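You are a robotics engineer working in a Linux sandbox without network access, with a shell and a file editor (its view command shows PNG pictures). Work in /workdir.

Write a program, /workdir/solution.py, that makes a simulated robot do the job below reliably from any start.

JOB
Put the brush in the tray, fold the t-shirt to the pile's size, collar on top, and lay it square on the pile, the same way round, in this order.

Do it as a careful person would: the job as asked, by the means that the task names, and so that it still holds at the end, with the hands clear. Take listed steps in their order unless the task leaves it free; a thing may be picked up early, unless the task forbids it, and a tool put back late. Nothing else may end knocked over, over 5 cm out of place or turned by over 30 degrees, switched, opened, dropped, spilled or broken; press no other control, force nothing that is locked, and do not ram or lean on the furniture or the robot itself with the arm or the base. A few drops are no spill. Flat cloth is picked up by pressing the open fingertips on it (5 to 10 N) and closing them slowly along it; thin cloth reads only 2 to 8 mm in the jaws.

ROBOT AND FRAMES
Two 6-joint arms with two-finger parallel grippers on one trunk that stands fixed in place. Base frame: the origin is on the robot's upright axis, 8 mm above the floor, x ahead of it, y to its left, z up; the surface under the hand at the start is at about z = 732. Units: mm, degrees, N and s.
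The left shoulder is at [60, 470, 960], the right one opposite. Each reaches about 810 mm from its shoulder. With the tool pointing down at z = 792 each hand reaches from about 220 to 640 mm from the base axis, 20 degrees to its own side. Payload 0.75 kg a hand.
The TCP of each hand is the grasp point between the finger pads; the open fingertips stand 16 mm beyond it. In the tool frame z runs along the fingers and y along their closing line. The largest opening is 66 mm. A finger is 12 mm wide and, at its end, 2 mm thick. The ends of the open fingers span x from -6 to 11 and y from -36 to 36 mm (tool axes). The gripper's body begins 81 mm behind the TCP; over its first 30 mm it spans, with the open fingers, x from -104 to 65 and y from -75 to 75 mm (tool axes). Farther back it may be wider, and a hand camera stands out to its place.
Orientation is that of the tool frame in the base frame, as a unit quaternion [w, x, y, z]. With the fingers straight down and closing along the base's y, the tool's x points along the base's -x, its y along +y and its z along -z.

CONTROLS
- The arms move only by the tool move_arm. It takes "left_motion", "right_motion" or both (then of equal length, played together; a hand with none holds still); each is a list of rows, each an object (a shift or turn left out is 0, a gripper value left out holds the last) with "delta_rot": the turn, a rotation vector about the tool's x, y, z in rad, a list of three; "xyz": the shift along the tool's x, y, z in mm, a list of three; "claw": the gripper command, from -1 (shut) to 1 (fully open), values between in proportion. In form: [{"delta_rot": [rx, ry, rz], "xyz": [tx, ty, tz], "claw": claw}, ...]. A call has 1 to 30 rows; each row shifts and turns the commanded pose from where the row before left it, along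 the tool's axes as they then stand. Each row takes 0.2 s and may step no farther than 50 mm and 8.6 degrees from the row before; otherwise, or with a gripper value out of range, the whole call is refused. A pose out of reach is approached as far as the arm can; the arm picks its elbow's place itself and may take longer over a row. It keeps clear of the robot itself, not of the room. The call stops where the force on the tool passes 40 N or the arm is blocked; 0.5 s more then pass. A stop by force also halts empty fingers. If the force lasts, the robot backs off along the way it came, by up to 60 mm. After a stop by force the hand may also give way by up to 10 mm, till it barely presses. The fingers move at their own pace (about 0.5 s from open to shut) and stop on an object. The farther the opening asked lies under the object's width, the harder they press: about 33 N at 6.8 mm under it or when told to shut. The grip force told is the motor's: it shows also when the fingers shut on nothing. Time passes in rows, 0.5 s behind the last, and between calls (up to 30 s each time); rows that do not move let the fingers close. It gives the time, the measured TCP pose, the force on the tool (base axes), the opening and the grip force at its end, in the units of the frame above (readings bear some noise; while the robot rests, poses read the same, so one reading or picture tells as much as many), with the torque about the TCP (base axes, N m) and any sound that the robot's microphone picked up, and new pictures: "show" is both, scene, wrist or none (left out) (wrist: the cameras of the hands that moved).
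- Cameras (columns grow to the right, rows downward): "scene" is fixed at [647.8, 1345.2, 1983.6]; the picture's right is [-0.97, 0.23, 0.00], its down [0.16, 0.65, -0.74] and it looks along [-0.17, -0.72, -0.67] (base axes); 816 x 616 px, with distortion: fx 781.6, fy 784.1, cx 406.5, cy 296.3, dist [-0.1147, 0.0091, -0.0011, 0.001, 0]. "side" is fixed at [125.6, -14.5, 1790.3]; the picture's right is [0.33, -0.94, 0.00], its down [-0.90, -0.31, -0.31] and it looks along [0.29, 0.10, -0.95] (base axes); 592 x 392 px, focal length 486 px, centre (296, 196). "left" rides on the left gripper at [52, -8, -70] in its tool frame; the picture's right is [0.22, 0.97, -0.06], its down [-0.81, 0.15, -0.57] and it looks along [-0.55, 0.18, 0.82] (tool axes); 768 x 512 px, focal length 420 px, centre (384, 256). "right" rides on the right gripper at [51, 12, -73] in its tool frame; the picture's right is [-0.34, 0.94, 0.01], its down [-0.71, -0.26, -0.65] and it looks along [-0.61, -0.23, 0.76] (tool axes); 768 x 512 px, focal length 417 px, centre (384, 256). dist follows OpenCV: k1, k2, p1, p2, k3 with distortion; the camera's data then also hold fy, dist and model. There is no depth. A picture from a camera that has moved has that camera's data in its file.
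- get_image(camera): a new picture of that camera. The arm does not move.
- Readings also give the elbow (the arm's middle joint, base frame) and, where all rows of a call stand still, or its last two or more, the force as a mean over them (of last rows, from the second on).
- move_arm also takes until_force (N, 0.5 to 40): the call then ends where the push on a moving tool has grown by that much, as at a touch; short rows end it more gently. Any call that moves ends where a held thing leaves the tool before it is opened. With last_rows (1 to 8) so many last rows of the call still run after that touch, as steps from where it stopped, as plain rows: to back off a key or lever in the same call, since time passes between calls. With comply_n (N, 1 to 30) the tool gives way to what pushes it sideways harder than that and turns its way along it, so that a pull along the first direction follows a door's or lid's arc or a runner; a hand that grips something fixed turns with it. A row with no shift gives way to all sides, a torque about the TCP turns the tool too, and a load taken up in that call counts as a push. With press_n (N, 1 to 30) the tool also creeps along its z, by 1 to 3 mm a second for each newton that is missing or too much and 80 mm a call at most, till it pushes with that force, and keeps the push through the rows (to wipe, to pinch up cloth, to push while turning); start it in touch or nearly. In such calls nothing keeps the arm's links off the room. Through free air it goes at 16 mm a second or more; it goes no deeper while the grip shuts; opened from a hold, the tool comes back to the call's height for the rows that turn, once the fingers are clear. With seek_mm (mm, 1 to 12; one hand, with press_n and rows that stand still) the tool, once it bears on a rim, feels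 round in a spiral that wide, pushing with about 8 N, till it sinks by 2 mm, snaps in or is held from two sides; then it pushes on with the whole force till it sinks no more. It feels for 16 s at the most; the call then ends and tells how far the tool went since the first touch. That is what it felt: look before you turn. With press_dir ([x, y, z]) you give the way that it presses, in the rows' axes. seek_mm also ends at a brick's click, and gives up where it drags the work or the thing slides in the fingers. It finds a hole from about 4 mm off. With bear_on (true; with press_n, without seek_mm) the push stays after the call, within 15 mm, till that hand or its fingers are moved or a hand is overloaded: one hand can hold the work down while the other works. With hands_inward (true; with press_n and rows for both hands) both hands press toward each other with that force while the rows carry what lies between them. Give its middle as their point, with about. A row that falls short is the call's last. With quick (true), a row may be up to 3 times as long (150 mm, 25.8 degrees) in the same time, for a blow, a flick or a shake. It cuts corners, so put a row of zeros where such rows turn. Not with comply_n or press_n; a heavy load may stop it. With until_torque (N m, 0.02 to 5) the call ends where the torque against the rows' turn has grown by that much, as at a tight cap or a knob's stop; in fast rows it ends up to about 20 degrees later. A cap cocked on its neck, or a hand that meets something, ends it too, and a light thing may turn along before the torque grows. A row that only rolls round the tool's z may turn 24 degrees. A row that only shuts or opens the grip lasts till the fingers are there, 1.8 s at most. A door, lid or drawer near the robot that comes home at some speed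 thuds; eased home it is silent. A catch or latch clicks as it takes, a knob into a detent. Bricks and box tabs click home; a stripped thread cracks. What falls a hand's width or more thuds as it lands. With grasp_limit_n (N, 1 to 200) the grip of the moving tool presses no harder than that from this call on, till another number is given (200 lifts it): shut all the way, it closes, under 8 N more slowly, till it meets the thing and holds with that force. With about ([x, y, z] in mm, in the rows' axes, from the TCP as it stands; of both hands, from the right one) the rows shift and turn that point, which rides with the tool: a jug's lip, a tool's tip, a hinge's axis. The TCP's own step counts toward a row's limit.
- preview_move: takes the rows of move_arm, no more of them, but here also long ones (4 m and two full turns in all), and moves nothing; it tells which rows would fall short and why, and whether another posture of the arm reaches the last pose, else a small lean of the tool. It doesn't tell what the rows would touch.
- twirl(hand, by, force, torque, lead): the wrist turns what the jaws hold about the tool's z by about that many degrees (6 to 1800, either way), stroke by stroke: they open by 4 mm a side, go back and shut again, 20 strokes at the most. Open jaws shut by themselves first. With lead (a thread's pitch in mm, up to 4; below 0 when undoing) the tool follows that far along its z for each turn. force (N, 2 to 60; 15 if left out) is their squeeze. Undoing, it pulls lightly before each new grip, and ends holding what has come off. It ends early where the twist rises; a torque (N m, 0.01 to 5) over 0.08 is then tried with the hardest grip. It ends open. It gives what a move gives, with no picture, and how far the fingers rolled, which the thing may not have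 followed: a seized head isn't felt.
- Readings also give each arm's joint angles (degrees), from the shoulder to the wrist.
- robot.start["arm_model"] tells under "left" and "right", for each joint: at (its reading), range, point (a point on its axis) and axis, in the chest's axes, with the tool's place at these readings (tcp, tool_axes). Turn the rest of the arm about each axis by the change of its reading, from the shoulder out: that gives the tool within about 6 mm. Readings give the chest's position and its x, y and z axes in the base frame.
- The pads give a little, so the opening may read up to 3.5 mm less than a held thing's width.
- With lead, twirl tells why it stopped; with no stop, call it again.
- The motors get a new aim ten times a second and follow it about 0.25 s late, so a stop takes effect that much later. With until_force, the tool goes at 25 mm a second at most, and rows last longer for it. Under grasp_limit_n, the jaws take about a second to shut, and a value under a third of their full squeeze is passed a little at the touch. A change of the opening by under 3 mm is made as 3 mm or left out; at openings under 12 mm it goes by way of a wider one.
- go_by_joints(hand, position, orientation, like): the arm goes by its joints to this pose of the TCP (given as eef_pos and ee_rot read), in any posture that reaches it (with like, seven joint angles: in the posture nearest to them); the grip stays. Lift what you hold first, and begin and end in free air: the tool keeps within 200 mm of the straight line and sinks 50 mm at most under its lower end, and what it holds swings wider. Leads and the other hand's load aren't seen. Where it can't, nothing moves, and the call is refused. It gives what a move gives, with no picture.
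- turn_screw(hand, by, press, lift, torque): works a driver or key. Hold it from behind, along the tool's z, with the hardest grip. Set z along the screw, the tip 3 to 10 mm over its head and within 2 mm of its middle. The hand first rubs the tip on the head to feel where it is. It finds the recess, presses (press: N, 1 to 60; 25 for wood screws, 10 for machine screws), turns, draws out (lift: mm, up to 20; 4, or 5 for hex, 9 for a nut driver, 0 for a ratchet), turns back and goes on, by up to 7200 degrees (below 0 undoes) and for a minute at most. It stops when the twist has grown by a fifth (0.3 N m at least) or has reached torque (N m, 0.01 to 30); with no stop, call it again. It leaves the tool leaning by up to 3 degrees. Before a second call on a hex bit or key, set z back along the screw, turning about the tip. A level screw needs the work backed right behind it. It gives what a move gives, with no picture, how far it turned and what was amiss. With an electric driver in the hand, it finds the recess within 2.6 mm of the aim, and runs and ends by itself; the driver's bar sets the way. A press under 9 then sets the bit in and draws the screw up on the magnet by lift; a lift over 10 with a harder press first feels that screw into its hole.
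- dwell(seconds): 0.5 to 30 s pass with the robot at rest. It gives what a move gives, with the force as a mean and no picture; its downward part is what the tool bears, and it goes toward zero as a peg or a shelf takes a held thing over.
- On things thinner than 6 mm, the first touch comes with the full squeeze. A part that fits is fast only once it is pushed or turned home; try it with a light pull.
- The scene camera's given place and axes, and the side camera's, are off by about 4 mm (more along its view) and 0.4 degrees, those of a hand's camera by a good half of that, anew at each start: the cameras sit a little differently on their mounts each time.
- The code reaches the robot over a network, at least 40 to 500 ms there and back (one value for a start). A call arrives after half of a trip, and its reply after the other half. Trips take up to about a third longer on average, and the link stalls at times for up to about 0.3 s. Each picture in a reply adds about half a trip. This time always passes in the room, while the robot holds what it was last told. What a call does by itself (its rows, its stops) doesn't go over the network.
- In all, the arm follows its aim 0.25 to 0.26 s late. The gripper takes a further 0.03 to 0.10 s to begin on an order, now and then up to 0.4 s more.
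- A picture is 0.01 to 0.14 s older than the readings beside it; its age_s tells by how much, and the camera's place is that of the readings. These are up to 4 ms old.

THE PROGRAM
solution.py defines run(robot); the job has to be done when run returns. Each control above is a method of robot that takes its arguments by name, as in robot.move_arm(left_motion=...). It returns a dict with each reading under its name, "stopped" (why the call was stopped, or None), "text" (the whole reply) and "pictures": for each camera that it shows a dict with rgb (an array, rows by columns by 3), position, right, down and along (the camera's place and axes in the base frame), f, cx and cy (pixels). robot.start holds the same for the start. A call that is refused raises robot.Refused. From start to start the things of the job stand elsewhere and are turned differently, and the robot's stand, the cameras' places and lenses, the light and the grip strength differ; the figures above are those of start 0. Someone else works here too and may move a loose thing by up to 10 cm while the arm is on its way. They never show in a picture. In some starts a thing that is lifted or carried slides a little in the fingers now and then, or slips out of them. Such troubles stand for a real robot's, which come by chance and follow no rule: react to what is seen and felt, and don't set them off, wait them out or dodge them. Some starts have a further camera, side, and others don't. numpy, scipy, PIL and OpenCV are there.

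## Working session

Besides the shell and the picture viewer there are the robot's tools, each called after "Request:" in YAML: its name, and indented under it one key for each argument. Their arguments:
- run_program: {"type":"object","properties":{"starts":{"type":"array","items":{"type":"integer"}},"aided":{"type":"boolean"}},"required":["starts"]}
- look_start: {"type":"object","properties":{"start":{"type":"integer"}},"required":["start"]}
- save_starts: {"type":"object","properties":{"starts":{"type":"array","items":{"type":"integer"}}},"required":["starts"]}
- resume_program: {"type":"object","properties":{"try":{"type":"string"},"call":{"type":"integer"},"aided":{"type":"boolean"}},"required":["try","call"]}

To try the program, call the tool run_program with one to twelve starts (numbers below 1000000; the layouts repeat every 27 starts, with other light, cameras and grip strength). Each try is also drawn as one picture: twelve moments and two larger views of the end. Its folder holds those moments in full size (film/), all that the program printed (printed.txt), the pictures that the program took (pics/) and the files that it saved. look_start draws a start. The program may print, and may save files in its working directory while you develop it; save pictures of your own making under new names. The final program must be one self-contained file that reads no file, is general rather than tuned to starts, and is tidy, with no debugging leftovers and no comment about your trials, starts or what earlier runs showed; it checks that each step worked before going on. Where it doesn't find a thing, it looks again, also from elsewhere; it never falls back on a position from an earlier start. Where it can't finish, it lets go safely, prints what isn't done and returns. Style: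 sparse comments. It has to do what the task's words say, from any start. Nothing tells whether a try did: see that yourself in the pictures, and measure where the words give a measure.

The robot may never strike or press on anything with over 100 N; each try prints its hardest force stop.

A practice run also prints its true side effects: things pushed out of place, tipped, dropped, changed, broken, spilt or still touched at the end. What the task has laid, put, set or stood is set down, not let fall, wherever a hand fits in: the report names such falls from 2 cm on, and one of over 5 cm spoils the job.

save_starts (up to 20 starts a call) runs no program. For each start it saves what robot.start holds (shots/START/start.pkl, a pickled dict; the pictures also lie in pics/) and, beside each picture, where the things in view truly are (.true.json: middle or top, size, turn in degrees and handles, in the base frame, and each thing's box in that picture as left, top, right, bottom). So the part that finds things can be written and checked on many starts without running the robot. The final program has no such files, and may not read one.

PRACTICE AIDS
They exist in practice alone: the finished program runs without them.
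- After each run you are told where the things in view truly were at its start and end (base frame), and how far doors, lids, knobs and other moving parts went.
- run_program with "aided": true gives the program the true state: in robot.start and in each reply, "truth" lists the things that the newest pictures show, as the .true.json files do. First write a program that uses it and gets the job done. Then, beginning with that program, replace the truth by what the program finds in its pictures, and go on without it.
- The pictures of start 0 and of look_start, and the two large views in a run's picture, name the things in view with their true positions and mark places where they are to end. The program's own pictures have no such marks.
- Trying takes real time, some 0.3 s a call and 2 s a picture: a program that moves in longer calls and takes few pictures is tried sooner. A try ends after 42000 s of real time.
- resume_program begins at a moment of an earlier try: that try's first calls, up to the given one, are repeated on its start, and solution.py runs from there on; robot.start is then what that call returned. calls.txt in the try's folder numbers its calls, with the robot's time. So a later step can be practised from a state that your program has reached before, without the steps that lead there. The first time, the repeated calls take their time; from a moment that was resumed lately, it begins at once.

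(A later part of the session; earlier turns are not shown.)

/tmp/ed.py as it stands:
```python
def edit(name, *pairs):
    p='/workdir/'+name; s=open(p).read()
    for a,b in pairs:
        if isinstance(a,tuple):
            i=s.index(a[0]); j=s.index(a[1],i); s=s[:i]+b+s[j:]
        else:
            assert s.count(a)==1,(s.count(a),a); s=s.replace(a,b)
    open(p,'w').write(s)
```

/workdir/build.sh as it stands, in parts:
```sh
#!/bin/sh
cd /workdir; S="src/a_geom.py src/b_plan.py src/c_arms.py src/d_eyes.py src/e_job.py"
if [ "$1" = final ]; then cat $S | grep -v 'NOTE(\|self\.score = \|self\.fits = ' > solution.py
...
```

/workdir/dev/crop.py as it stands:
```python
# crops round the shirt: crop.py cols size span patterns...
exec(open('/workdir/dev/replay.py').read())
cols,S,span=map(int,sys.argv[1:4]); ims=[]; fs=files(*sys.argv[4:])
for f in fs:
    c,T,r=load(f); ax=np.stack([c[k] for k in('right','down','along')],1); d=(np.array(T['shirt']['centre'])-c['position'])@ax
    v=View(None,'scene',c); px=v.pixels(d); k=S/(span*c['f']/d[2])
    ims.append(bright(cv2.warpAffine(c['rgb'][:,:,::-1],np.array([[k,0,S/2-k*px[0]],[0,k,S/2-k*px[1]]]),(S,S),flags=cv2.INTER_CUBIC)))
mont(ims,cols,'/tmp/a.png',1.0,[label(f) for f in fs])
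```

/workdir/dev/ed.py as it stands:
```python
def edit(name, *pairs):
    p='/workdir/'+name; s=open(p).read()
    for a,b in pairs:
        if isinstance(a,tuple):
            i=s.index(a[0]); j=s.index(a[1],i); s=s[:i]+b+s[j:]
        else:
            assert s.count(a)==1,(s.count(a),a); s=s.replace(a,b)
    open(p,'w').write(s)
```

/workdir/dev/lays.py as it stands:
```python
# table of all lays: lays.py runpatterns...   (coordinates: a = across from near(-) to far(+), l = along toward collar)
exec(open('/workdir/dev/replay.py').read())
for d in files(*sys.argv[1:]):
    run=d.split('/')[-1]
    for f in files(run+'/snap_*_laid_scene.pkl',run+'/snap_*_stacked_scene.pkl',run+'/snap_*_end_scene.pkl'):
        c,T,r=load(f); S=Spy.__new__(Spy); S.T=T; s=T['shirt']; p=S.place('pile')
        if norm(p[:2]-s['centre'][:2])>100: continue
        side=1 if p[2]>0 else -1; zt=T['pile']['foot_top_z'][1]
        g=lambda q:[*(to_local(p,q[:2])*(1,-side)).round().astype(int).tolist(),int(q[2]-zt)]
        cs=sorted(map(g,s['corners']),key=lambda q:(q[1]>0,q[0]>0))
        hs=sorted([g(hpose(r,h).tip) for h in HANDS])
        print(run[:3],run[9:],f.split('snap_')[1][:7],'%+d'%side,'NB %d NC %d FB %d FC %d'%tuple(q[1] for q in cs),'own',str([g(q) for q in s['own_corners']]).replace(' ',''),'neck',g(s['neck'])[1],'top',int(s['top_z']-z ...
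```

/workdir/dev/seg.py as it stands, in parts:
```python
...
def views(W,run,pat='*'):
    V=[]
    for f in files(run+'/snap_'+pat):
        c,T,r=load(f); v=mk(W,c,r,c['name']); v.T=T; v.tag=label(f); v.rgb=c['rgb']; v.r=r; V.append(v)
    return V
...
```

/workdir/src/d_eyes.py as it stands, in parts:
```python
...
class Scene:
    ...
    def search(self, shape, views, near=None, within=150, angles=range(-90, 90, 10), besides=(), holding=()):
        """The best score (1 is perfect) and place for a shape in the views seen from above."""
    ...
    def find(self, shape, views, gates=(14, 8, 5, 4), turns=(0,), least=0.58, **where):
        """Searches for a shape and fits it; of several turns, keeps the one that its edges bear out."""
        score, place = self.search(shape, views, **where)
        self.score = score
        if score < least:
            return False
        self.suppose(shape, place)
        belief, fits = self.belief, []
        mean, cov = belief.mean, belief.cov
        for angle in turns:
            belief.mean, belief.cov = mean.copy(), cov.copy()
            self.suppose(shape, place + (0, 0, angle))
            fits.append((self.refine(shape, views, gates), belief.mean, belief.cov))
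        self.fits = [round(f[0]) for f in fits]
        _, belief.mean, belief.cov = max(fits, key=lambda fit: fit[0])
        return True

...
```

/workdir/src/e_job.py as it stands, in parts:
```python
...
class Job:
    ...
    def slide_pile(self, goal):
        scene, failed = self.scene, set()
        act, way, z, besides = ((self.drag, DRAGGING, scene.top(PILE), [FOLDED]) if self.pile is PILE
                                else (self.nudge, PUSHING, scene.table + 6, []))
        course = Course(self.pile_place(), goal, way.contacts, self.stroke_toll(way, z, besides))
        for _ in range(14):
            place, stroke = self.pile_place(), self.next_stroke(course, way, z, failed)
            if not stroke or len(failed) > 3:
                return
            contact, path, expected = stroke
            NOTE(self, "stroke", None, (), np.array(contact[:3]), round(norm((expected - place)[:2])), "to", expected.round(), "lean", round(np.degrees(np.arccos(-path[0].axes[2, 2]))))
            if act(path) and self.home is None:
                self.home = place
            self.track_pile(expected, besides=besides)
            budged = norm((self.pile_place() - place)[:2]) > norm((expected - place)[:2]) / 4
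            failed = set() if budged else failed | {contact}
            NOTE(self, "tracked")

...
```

View /tmp/a.png

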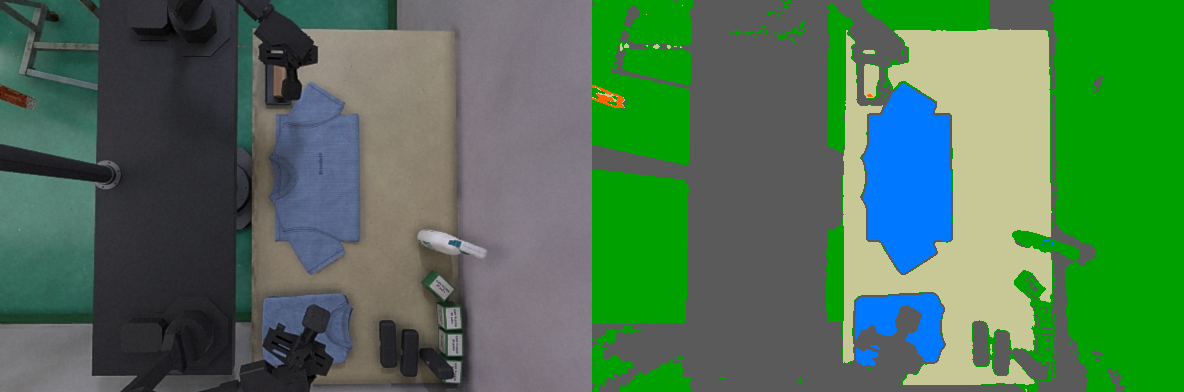

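```bash
cd /workdir && python3 - <<'E'
exec(open('dev/ed.py').read())
edit('src/d_eyes.py',('''        self.score = score
        if score < least:
            return False
''','''        self.score = score
        if score < least:
            # Sheen can mislead one camera, so a single view that shows the thing plainly is enough.
            score, place = max((self.search(shape, [v], **where) for v in views[-4:]), key=lambda found: found[0])
            if score < 0.76:
                return False
'''))
edit('src/e_job.py',('''"lean", round(np.degrees(np.arccos(-path[0].axes[2, 2]))))''','''"lean", round(np.degrees(np.arccos(-0.9999 * path[0].axes[2, 2]))))'''))
E
sh dev/sum.sh '051*' | cut -c1-260 | grep -v stroke | grep -v tracked | head -120; python3 dev/lays.py '051*'
```

```text
--- 051_start109
brush #31 right 45 5.9 zt+5 s[-2 0 0][307 654] p[-5 2 1][290 221] b[1 0 1] t[-2 -1 0]
brush #51 left 0 0.0 zt+5 s[-2 0 0][307 654] p[-5 3 1][290 221] b[-1 -1 0] t[-1 -1 0]
plan #69 {'left': 112,'right': -95} [450 154 0] [420 -215 0] 33.7
 ! 77 plan ["right hand (row 1: the arm would meet the robot's body; short by 8.0 mm and 0.0 degrees)"]
pinch #79 l e[0 2 11] w0.0 g26 r e[0 -3 16] w0.0 g24
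 ! 80 pinch ["right hand (row 1: the arm would meet the robot's body; short by 7.0 mm and 1.0 degrees)"]
plan #86 {'left': 112,'right': -95} [450 154 0] [420 -215 0] 33.5
 ! 94 plan ["right hand (row 2: the arm would meet the robot's body; short by 5.0 mm and 0.0 degrees)"]
pinch #96 l e[-1 3 2] w0.0 g26 r e[-2 2 15] w0.0 g24
plan #102 {'left': 112,'right': -95} [450 154 0] [420 -215 0] 33.6
 ! 110 plan ["right hand (row 2: the arm would meet the robot's body; short by 4.0 mm and 0.0 degrees)"]
pinch #113 l e[-5 5 -4] w0.0 g24 r e[0 -3 5] w0.0 g26
 ! 114 pinch ["right hand (row 1: the arm would meet the robot's body; short by 6.0 mm and 1.0 degrees)"]
plan #120 {'left': 112,'right': -95} [480 126 -15] [420 -240 0] 29.3
pinch #132 l e[5 -3 -9] w8.3 g10 r e[6 10 -3] w5.3 g32
laid #143 l e[0 1 -3] w7.7 g7 r e[1 -1 2] w5.1 g33
folded #150 zt+2 s[2 2 0][295 244] p[-3 0 1][292 222] pile [355 -410 5] low [16 -7] -3 | shirt [482 120 -106] corners [[-138,-117],[119,-119],[140,119],[-121,117]] neck [142 4] top 48
plan2 #190 20.9
shut2 #199 l e[0 -2 1] w7.0 g24 r e[7 -5 0] w6.3 g19
laid #210 l e[2 2 -3] w6.6 g22 r e[2 0 0] w5.4 g33
stacked #215 zt+2 p[1 3 1][291 223] pile [400 -251 -92] low [22 -35] 10 | shirt [402 -246 -91] corners [[-140,-124],[120,-120],[133,127],[-132,122]] neck [142 -11] top 80
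--- 051_start111
brush #32 right 5 0.1 zt+3 s[-3 3 0][306 655] p[-4 4 1][292 221] b[-1 4 1] t[0 3 0]
brush #51 left 0 0.0 zt+2 s[-3 3 0][306 655] p[-4 4 1][292 221] b[-1 6 0] t[0 4 0]
plan #69 {'left': 112,'right': -95} [510 126 -15] [420 -240 0] 25.4
pinch #80 l e[5 -4 -4] w7.8 g10 r e[4 0 0] w6.4 g22
laid #91 l e[-1 -3 1] w7.2 g8 r e[0 -5 -6] w6.4 g22
folded #98 zt+1 s[-2 3 -1][301 244] p[-3 2 1][293 222] pile [410 -462 12] low [16 -2] -3 | shirt [518 118 -104] corners [[-138,-112],[133,-117],[139,117],[-134,112]] neck [146 2] top 39
plan2 #138 17.5
shut2 #147 l e[4 -6 6] w7.2 g20 r e[8 -6 -1] w6.1 g20
laid #158 l e[4 0 2] w7.0 g19 r e[0 2 -1] w5.8 g20
stacked #163 zt+1 p[-2 6 0][291 223] pile [422 -245 -90] low [13 -13] -2 | shirt [423 -245 -93] corners [[-144,-106],[123,-130],[143,119],[-122,122]] neck [148 -16] top 73
--- 051_start112
brush #38 right 20 1.1 zt+4 s[0 0 0][306 654] p[-2 2 0][290 223] b[1 -1 -1] t[1 0 0]
brush #60 left 0 0.0 zt+4 s[0 0 0][306 654] p[-1 2 0][290 223] b[1 0 0] t[1 0 0]
plan #81 {'left': 112,'right': -95} [450 126 0] [420 -240 0] 34.7
pinch #93 l e[4 -4 -7] w8.5 g9 r e[6 -2 -4] w7.4 g6
laid #104 l e[2 -1 1] w7.7 g7 r e[0 -4 -7] w7.1 g4
folded #112 zt+0 s[2 -1 0][297 235] p[0 0 1][291 223] pile [379 -457 -6] low [13 -16] -3 | shirt [453 125 -88] corners [[-120,101],[-137,-101],[116,-115],[141,115]] neck [147 4] top 46
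plan2 #158 15.3
shut2 #167 l e[8 -3 5] w8.4 g11 r e[3 -2 -2] w6.5 g14
laid #179 l e[2 -1 1] w8.2 g10 r e[0 2 -1] w6.2 g13
stacked #184 zt+0 p[2 5 0][290 223] pile [414 -236 -88] low [15 -10] -2 | shirt [414 -232 -86] corners [[-126,97],[-146,-109],[122,-105],[133,116]] neck [137 -9] top 86
--- 051_start117
brush #33 right 0 0.0 zt+4 s[-3 0 0][306 652] p[-1 -1 1][287 224] b[-6 -3 0] t[-4 -2 0]
brush #52 left 0 0.0 zt+4 s[-3 1 0][306 653] p[-1 -1 1][287 224] b[-6 -2 0] t[-4 -2 0]
plan #57 {'left': 80,'right': -112} [570 98 -15] [400 -240 0] 49.9
pinch #68 l e[-1 -6 -3] w7.7 g7 r e[10 -2 1] w7.0 g12
laid #79 l e[-1 -6 2] w7.3 g6 r e[2 1 1] w6.6 g11
folded #86 zt+2 s[-7 1 -2][288 243] p[-1 -3 1][288 224] pile [320 -656 -7] low [13 -12] -3 | shirt [574 90 -104] corners [[-141,-107],[124,-115],[134,115],[-117,107]] neck [137 -3] top 52
plan2 #128 25.9
shut2 #137 l e[4 -3 6] w7.7 g16 r e[7 -4 0] w6.2 g15
laid #149 l e[-3 -1 0] w7.3 g15 r e[0 0 1] w4.8 g33
stacked #154 zt+2 p[-2 6 1][288 223] pile [399 -255 -88] low [18 -4] -2 | shirt [390 -256 -90] corners [[-106,111],[-147,-122],[119,-124],[140,98]] neck [135 -18] top 94
--- 051_start118
brush #38 right 30 3.0 zt+3 s[-4 -1 0][304 651] p[-5 2 0][287 221] b[-4 -1 0] t[-4 -3 1]
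brush #58 left 0 0.0 zt+2 s[-4 -1 0][304 651] p[-5 2 0][287 221] b[-4 -3 -1] t[-4 -3 1]
plan #79 {'left': 112,'right': -95} [510 126 -15] [420 -240 0] 29.5
pinch #92 l e[9 -3 -5] w8.0 g13 r e[3 1 -3] w7.7 g11
laid #103 l e[2 0 2] w7.3 g10 r e[0 -4 -7] w7.0 g9
folded #111 zt-1 s[-1 -2 -1][299 233] p[-3 0 1][288 221] pile [368 -447 6] low [16 -7] -3 | shirt [516 125 -104] corners [[-142,-106],[130,-115],[142,115],[-131,106]] neck [147 3] top 34
plan2 #170 21.6
shut2 #179 l e[7 2 7] w7.7 g17 r e[7 -5 -2] w6.6 g16
laid #191 l e[-9 -2 -3] w7.3 g16 r e[-3 2 -2] w6.3 g15
stacked #196 zt-0 p[-3 5 1][288 222] pile [423 -253 -87] low [15 -9] -2 | shirt [417 -249 -87] corners [[-128,113],[-140,-126],[122,-114],[130,103]] neck [135 -13] top 81
--- 051_start120
brush #38 right -10 0.4 zt+4 s[-5 1 0][305 651] p[-5 4 1][290 221] b[-4 0 0] t[-3 -1 0]
TROUBLE stow_brush the brush is not to be seen
--- 051_start125
brush #24 right None 10.1 zt+1 s[-4 1 0][309 655] p[-4 2 1][289 221] b[-4 -1 0] t[-3 0 0]
brush #32 right None 10.2 zt+0 s[-4 1 0][309 655] p[-4 2 1][290 221] b[-4 -1 0] t[-3 0 0]
brush #47 right 15 11.2 zt+0 s[-4 1 0][309 656] p[-4 1 1][290 221] b[-3 0 0] t[-3 0 0]
brush #66 left 0 0.0 zt+0 s[-4 1 0][309 656] p[-4 1 1][290 221] b[-3 0 0] t[-3 1 0]
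plan #84 {'left': 112,'right': -112} [570 98 -15] [400 -240 0] 24.9
pinch #95 l e[8 -2 -3] w8.1 g7 r e[5 0 0] w7.7 g9
laid #106 l e[2 0 2] w7.7 g6 r e[-1 -6 -8] w6.9 g7
folded #113 zt-1 s[5 2 -3][302 237] p[-5 0 1][290 221] pile [443 -417 12] low [16 -3] -2 | shirt [575 94 -102] corners [[-144,-100],[128,-115],[146,115],[-130,100]] neck [145 -0] top 45
--- 051_start131
brush #22 right None 3.7 zt+7 s[-5 -1 0][306 652] p[-6 1 0][291 222] b[-3 -4 0] t[-3 -2 0]
brush #39 right 25 3.8 zt+7 s[-5 -1 0][306 652] p[-6 1 0][291 222] b[-4 1 1] t[-3 -2 0]
TROUBLE stow_brush the brush is not to be seen
051 109 077_lai -1 NB -106 NC -81 FB 122 FC 126 own [[122,14,1],[123,-64,0],[23,53,9],[38,-51,1]] neck -14 top 55 [[-120,-90,18],[108,-85,18]]
051 109 081_sta -1 NB -124 NC -120 FB 122 FC 127 own [[122,14,1],[123,-63,1],[23,53,9],[37,-51,1]] neck -11 top 37 
051 111 059_lai -1 NB -97 NC -83 FB 121 FC 118 own [[142,8,-1],[133,-56,1],[38,54,9],[43,-56,1]] neck -17 top 48 [[-130,-77,20],[91,-94,18]]
051 111 063_sta -1 NB -106 NC -130 FB 122 FC 119 own [[142,9,-1],[133,-55,1],[39,55,9],[43,-56,1]] neck -16 top 30 
051 112 076_lai -1 NB -103 NC -80 FB 94 FC 115 own [[134,19,1],[105,-46,1],[11,61,22],[27,-59,1]] neck -13 top 51 [[-127,-77,23],[105,-77,22]]
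051 112 080_sta -1 NB -109 NC -105 FB 97 FC 116 own [[134,19,1],[105,-46,1],[12,62,22],[27,-59,1]] neck -9 top 43 
051 117 054_lai -1 NB -105 NC -88 FB 110 FC 97 own [[128,13,1],[109,-70,1],[-6,34,9],[27,-62,1]] neck -21 top 56 [[-116,-104,25],[112,-85,21]]
051 117 058_sta -1 NB -122 NC -124 FB 111 FC 98 own [[128,13,1],[110,-69,1],[-6,34,9],[27,-62,1]] neck -18 top 51 
051 118 082_lai -1 NB -103 NC -104 FB 111 FC 103 own [[132,17,1],[100,-57,1],[17,54,12],[19,-61,0]] neck -13 top 47 [[-105,-127,23],[91,-94,16]]
051 118 086_sta -1 NB -126 NC -114 FB 113 FC 103 own [[132,17,1],[101,-56,1],[16,53,12],[19,-61,1]] neck -13 top 38 
```

View /tmp/a.png

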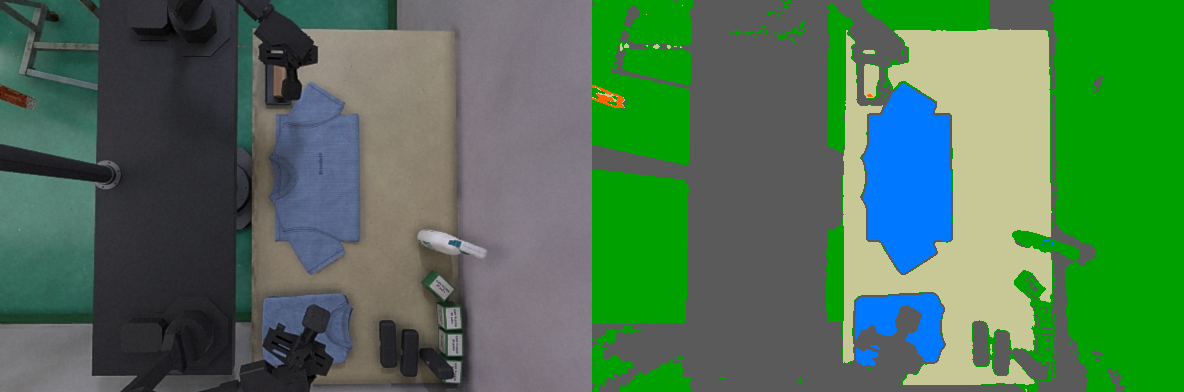

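```bash
cd /workdir && cat dev/pics.sh; sh dev/pics.sh 051 300; cat src/b_plan.py
```

```text
# pics.sh RUNPREFIX SIZE kinds... : last snap of each kind for every start that has them
cd /workdir/dev; rm -f /tmp/a.png; a=""; p=$1; S=$2; shift 2
for k in ${@:-_lay_scene laid_side stacked_scene snap.*right}; do n=0; for d in ../runs/$p*; do r=${d##*/}; f=$(ls $d | grep "$k" | tail -1); ls $d | grep -q laid_ && [ -n "$f" ] && a="$a $r/$f" && n=$((n+1)); done; done
python3 crop.py $n $S ${SPAN:-480} $a


# ---------------------------------------------------------------- two-handed routes

# One station of both hands along a fold line. The place's heading points from that line into the shirt;
# roll is the lean wanted that way, leeway how far it may be missed, and tilt how much higher the left hand is.
Station = namedtuple("Station", "place z roll leeway tilt", defaults=[0])

FACINGS = np.array([-90, 90])
ROLLS, PITCHES, SKEWS = np.arange(-10, 81, 10), np.arange(-30, 51, 10), np.arange(-30, 31, 10)
LEANS = {h: np.array([[[[turn("y", -roll) @ down(facing * SIDE[h] + skew, pitch) for skew in SKEWS]
                        for pitch in PITCHES] for roll in ROLLS] for facing in FACINGS]) for h in HANDS}
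LEAN_STEPS = [np.where(abs(d) > most, UNFIT, (d / scale) ** 2) for d, scale, most in (
    (ROLLS[:, None] - ROLLS, 25, 20), (PITCHES[:, None] - PITCHES, 8, 10), (SKEWS[:, None] - SKEWS, 14, 10))]


def cheapest_leans(costs):
    """Cheapest smooth sequence through costs[station, facing, roll, pitch, skew]."""
    totals = [costs[0]]
    for cost in costs[1:]:
        best = totals[-1]
        for step in LEAN_STEPS:
            best = (np.moveaxis(best, 1, -1)[..., None] + step).min(-2)
        totals.append(best + cost)
    picks, change = [], 0
    for total in totals[::-1]:
        facing, i, j, k = pick = np.unravel_index(np.argmin(total + change), total.shape)
        picks.append(pick)
        change = sum(np.ix_(1e9 * (np.arange(2) != facing), LEAN_STEPS[0][i], LEAN_STEPS[1][j], LEAN_STEPS[2][k]))
    return totals[-1].min(), picks[::-1]


def route(stations, grips, obstacles, facing_as=None):
    """Cost and poses of both hands through the stations; grips tells where each holds along the line."""
    frames = turn("z", [[s.place[2]] for s in stations])
    roll, pitch, skew = np.ix_(ROLLS, PITCHES, SKEWS)
    liking = np.array([((roll - s.roll) / (s.leeway + 0.3)) ** 2 + (skew / (s.leeway + 12)) ** 2
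                       + (pitch / (2 * s.leeway + 22)) ** 2 for s in stations])[:, None]
    # Each hand keeps to its own side of a plane between them, which leans toward the robot as they do.
    parting = np.array([(0, 1, -0.45 * heading(s.place[2])[1]) for s in stations])
    tips, costs, bulge = {}, {}, {}
    for h in HANDS:
        tips[h] = np.array([point(to_world(s.place, (0, grips[h])), s.z + SIDE[h] * s.tilt / 2) for s in stations])
        axes = frames[:, None, None, None, None] @ LEANS[h]
        everywhere = np.broadcast_to(tips[h][:, None, None, None, None], axes.shape[:-1])
        twists = np.array([50 + SIDE[h] * s.place[2] + FACINGS for s in stations])[..., None, None, None]
        costs[h] = liking + strain(h, everywhere, axes, obstacles, twists)
        if facing_as:
            costs[h][0, axes[0, ..., 0] @ facing_as[h].axes[:, 0] < 0] += 100 * UNFIT
        bulge[h] = (-SIDE[h] * np.einsum("si,...ij->s...j", parting, LEANS[h]) @ HAND_CORNERS.T).max(-1)
    between = grips["left"] - grips["right"] - 12
    options = []
    for share in (0.3, 0.4, 0.5, 0.6, 0.7):
        options.append({h: cheapest_leans(costs[h] + UNFIT * (bulge[h] > part * between))
                        for h, part in zip(HANDS, (share, 1 - share))})
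    best = min(options, key=lambda o: o["left"][0] + o["right"][0])
    poses = {h: [Pose(tip, frame @ LEANS[h][pick]) for tip, frame, pick in zip(tips[h], frames, best[h][1])]
             for h in HANDS}
    return best["left"][0] + best["right"][0], poses


# Rows of: distance ahead of the folded shirt's middle, height, roll, leeway.
# LAY lowers the hanging shirt in a Z, so that both sides end up under its front. TAKE slides under its near edge.
HALF_WIDTH, PINCH_LINE = 114, 127
LAY = [(-143, 425, 40, 30), (-23, 365, 40, 30), (40, 298, 40, 30), (97, 228, 40, 30), (83, 174, 40, 30),
       (0, 127, 40, 25), (-57, 74, 40, 20), (-91, 22, 40, 12)]
TAKE = [(-HALF_WIDTH - 5, 70, 40, 20), (-HALF_WIDTH - 5, 22, 40, 8), (25 - HALF_WIDTH, 8, 40, 6), (-82, 70, 40, 30)]
EDGE_GRIPS = {"left": 120, "right": -110}


def crosswise(place):
    """A garment's place, headed across it from the edge that the hands hold; its collar is then on the right."""
    return point(place, wrap(place[2] + 90))


def stations_over(place, z, rows):
    return [Station(shifted(place, ahead), z + height, roll, leeway) for ahead, height, roll, leeway in rows]


def laying(place, z, tilt):
    """The tilt makes the shirt hang straight, and fades as it comes down."""
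    return [s._replace(tilt=tilt * np.clip((s.z - z - 40) / 250, 0, 1)) for s in stations_over(place, z, LAY)]


def first_fold(line, spot, z):
    """Stations that pinch the flat shirt on a fold line, lift and turn it, and lay it down at spot."""
    lay = laying(spot, z, 3)
    lift = [Station(line + share * (lay[0].place - line), z + 60 + (lay[0].z - z - 60) * share ** 1.3,
                    min(35, 70 * share), 35) for share in (0, 0.2, 0.4, 0.6, 0.8)]
    return [Station(line, z + 45, 0, 10), Station(line, z - 8, 0, 0)] + lift + lay


def second_fold(spot, goal, z, top):
    """Stations that take the folded shirt by its near edge, lift it clear and lay it on the pile."""
    lay, high = laying(goal, top, -15), shifted(spot, -100)
    lift = [Station(shifted(spot, -55), z + 250, 45, 35), Station(high, z + 415, 40, 40),
            Station((high + lay[0].place) / 2, lay[0].z + 25, 40, 40)]
    return stations_over(spot, z, TAKE) + lift + lay


# ---------------------------------------------------------------- sliding the pile

# A contact is a spot and the direction of the force, in the pile's axes, and the radius of gyration that goes with
# it. Stances are tool axes for a force along x, each with its dislike. Dragging presses on the pile's top;
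# pushing meets its side just above the table, which leaves a shirt on it undisturbed.
Way = namedtuple("Way", "contacts axes dislike run_up")
TOP = [(x, y, angle, 136) for x in (-95, 0, 95) for y in (-62, 0, 62)
       for angle in range(0, 360, 30) if heading(angle) @ (x, y) > -10]
SIDES = ([(x, -117 * side, 90 * side, 120) for x in range(-96, 97, 24) for side in (1, -1)]
         + [(x, y, angle, 120) for x, angle in ((-146, 0), (152, 180)) for y in range(-81, 82, 27)])
UPRIGHT = [(down(yaw, pitch), abs(pitch) / 15) for yaw in range(0, 360, 45) for pitch in (-15, 0, 15)]
LEANING = [(down(90 - 90 * flip, flip * lean, roll), ((lean - 34) / 11) ** 2 + (roll / 20) ** 2)
           for flip in (1, -1) for lean in (10, 18, 26, 34) for roll in range(-28, 29, 14)]
DRAGGING = Way(np.array(TOP), *map(np.array, zip(*UPRIGHT)), 0)
PUSHING = Way(np.array(SIDES), *map(np.array, zip(*LEANING)), 30)
RIM = mirrored([(141, 0), (141, 62), (122, 112), (0, 112), (-141, 110), (-141, 0)])
LENGTHS = np.array([-20, 16, 26, 38, 52, 68, 86, 106, 128, 152, 180])
MESH = np.array([15.0, 15.0, 6.0])


def slid(places, contacts, length):
    """The pile's places after strokes of this length: it moves along the force and turns with its lever."""
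    x, y, angle, gyration = contacts.T
    swing = np.degrees(length * dot(heading(angle), np.stack([-y, x], -1)) / gyration ** 2)
    chord = (length * np.sinc(swing / 360))[..., None] * heading(angle + swing / 2)
    return np.concatenate([to_world(places, chord), (places[..., 2] + swing)[..., None]], -1)


def blurred(table, sigma):
    """A smoothed copy of a table, on a mesh three times as fine."""
    for n in table.shape:
        weights = np.exp(-((np.arange(n)[:, None] - np.arange(3 * n) / 3) / sigma) ** 2 / 2)
        table = np.tensordot(table, weights / weights.sum(0), (0, 0))
    return table


class Course:
    """The cost, in strokes, of sliding the pile to a goal from any place on the way, found by value iteration."""

    def __init__(self, start, goal, contacts, toll):
        self.goal, self.contacts = goal, contacts
        way = np.round(self.amiss(start) / MESH)
        self.low, self.shape = np.minimum(way, 0) - 9, abs(way).astype(int) + 19
        self.toll = lambda at, contact: toll(at, contact) + (abs(self.amiss(at) / MESH - way / 2) > abs(way) / 2 + 8.5).any(-1)
        places = goal + MESH * (self.low + np.indices(self.shape).reshape(3, -1).T)
        strokes = []
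        for contact in contacts:
            ends = slid(places, contact, LENGTHS[:, None])
            strokes.append((self.cells(ends, 3), self.price(self.toll(places, contact)[self.cells(ends, 1)])))
        value = staying = self.regret(places)
        for _ in range(12):
            # The longer a stroke, the farther it may go astray.
            self.expected = np.float32([blurred(value.reshape(self.shape), 0.5 + abs(length) / 240).ravel() for length in LENGTHS])
            value = np.min([staying] + [self.cost(*stroke).min(0) for stroke in strokes], 0)

    def amiss(self, places):
        return np.concatenate([places[..., :2] - self.goal[:2], wrap(places[..., 2:] - self.goal[2])], -1)

    def cells(self, places, fineness):
        cells = np.round(fineness * (self.amiss(places) / MESH - self.low)).astype(int)
        return np.int32(np.ravel_multi_index(np.moveaxis(cells, -1, 0), fineness * self.shape, "clip"))

    def regret(self, places):
        off = norm(self.amiss(places) / (16, 16, 7))
        return np.minimum(off ** 3, 16 * off)

    @staticmethod
    def price(tolls):
        """The first length only stands for the run-up."""
        return np.float32(np.where(LENGTHS > 0, 1, UNFIT)[:, None] + np.cumsum(tolls * np.gradient(LENGTHS)[:, None], 0))

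    def cost(self, cells, price):
        return price + np.take_along_axis(self.expected, cells, 1)

    def strokes(self, place):
        """Expected gain, contact and length of the most promising strokes from a place."""
        ends = slid(place, self.contacts, LENGTHS[:, None])
        gains = self.regret(place) - self.cost(self.cells(ends, 3), self.price(self.toll(ends, self.contacts)))
        best = np.unravel_index(np.argsort(-gains, None)[:60], gains.shape)
        return [(gains[i, j], self.contacts[j], LENGTHS[i]) for i, j in zip(*best)]
```

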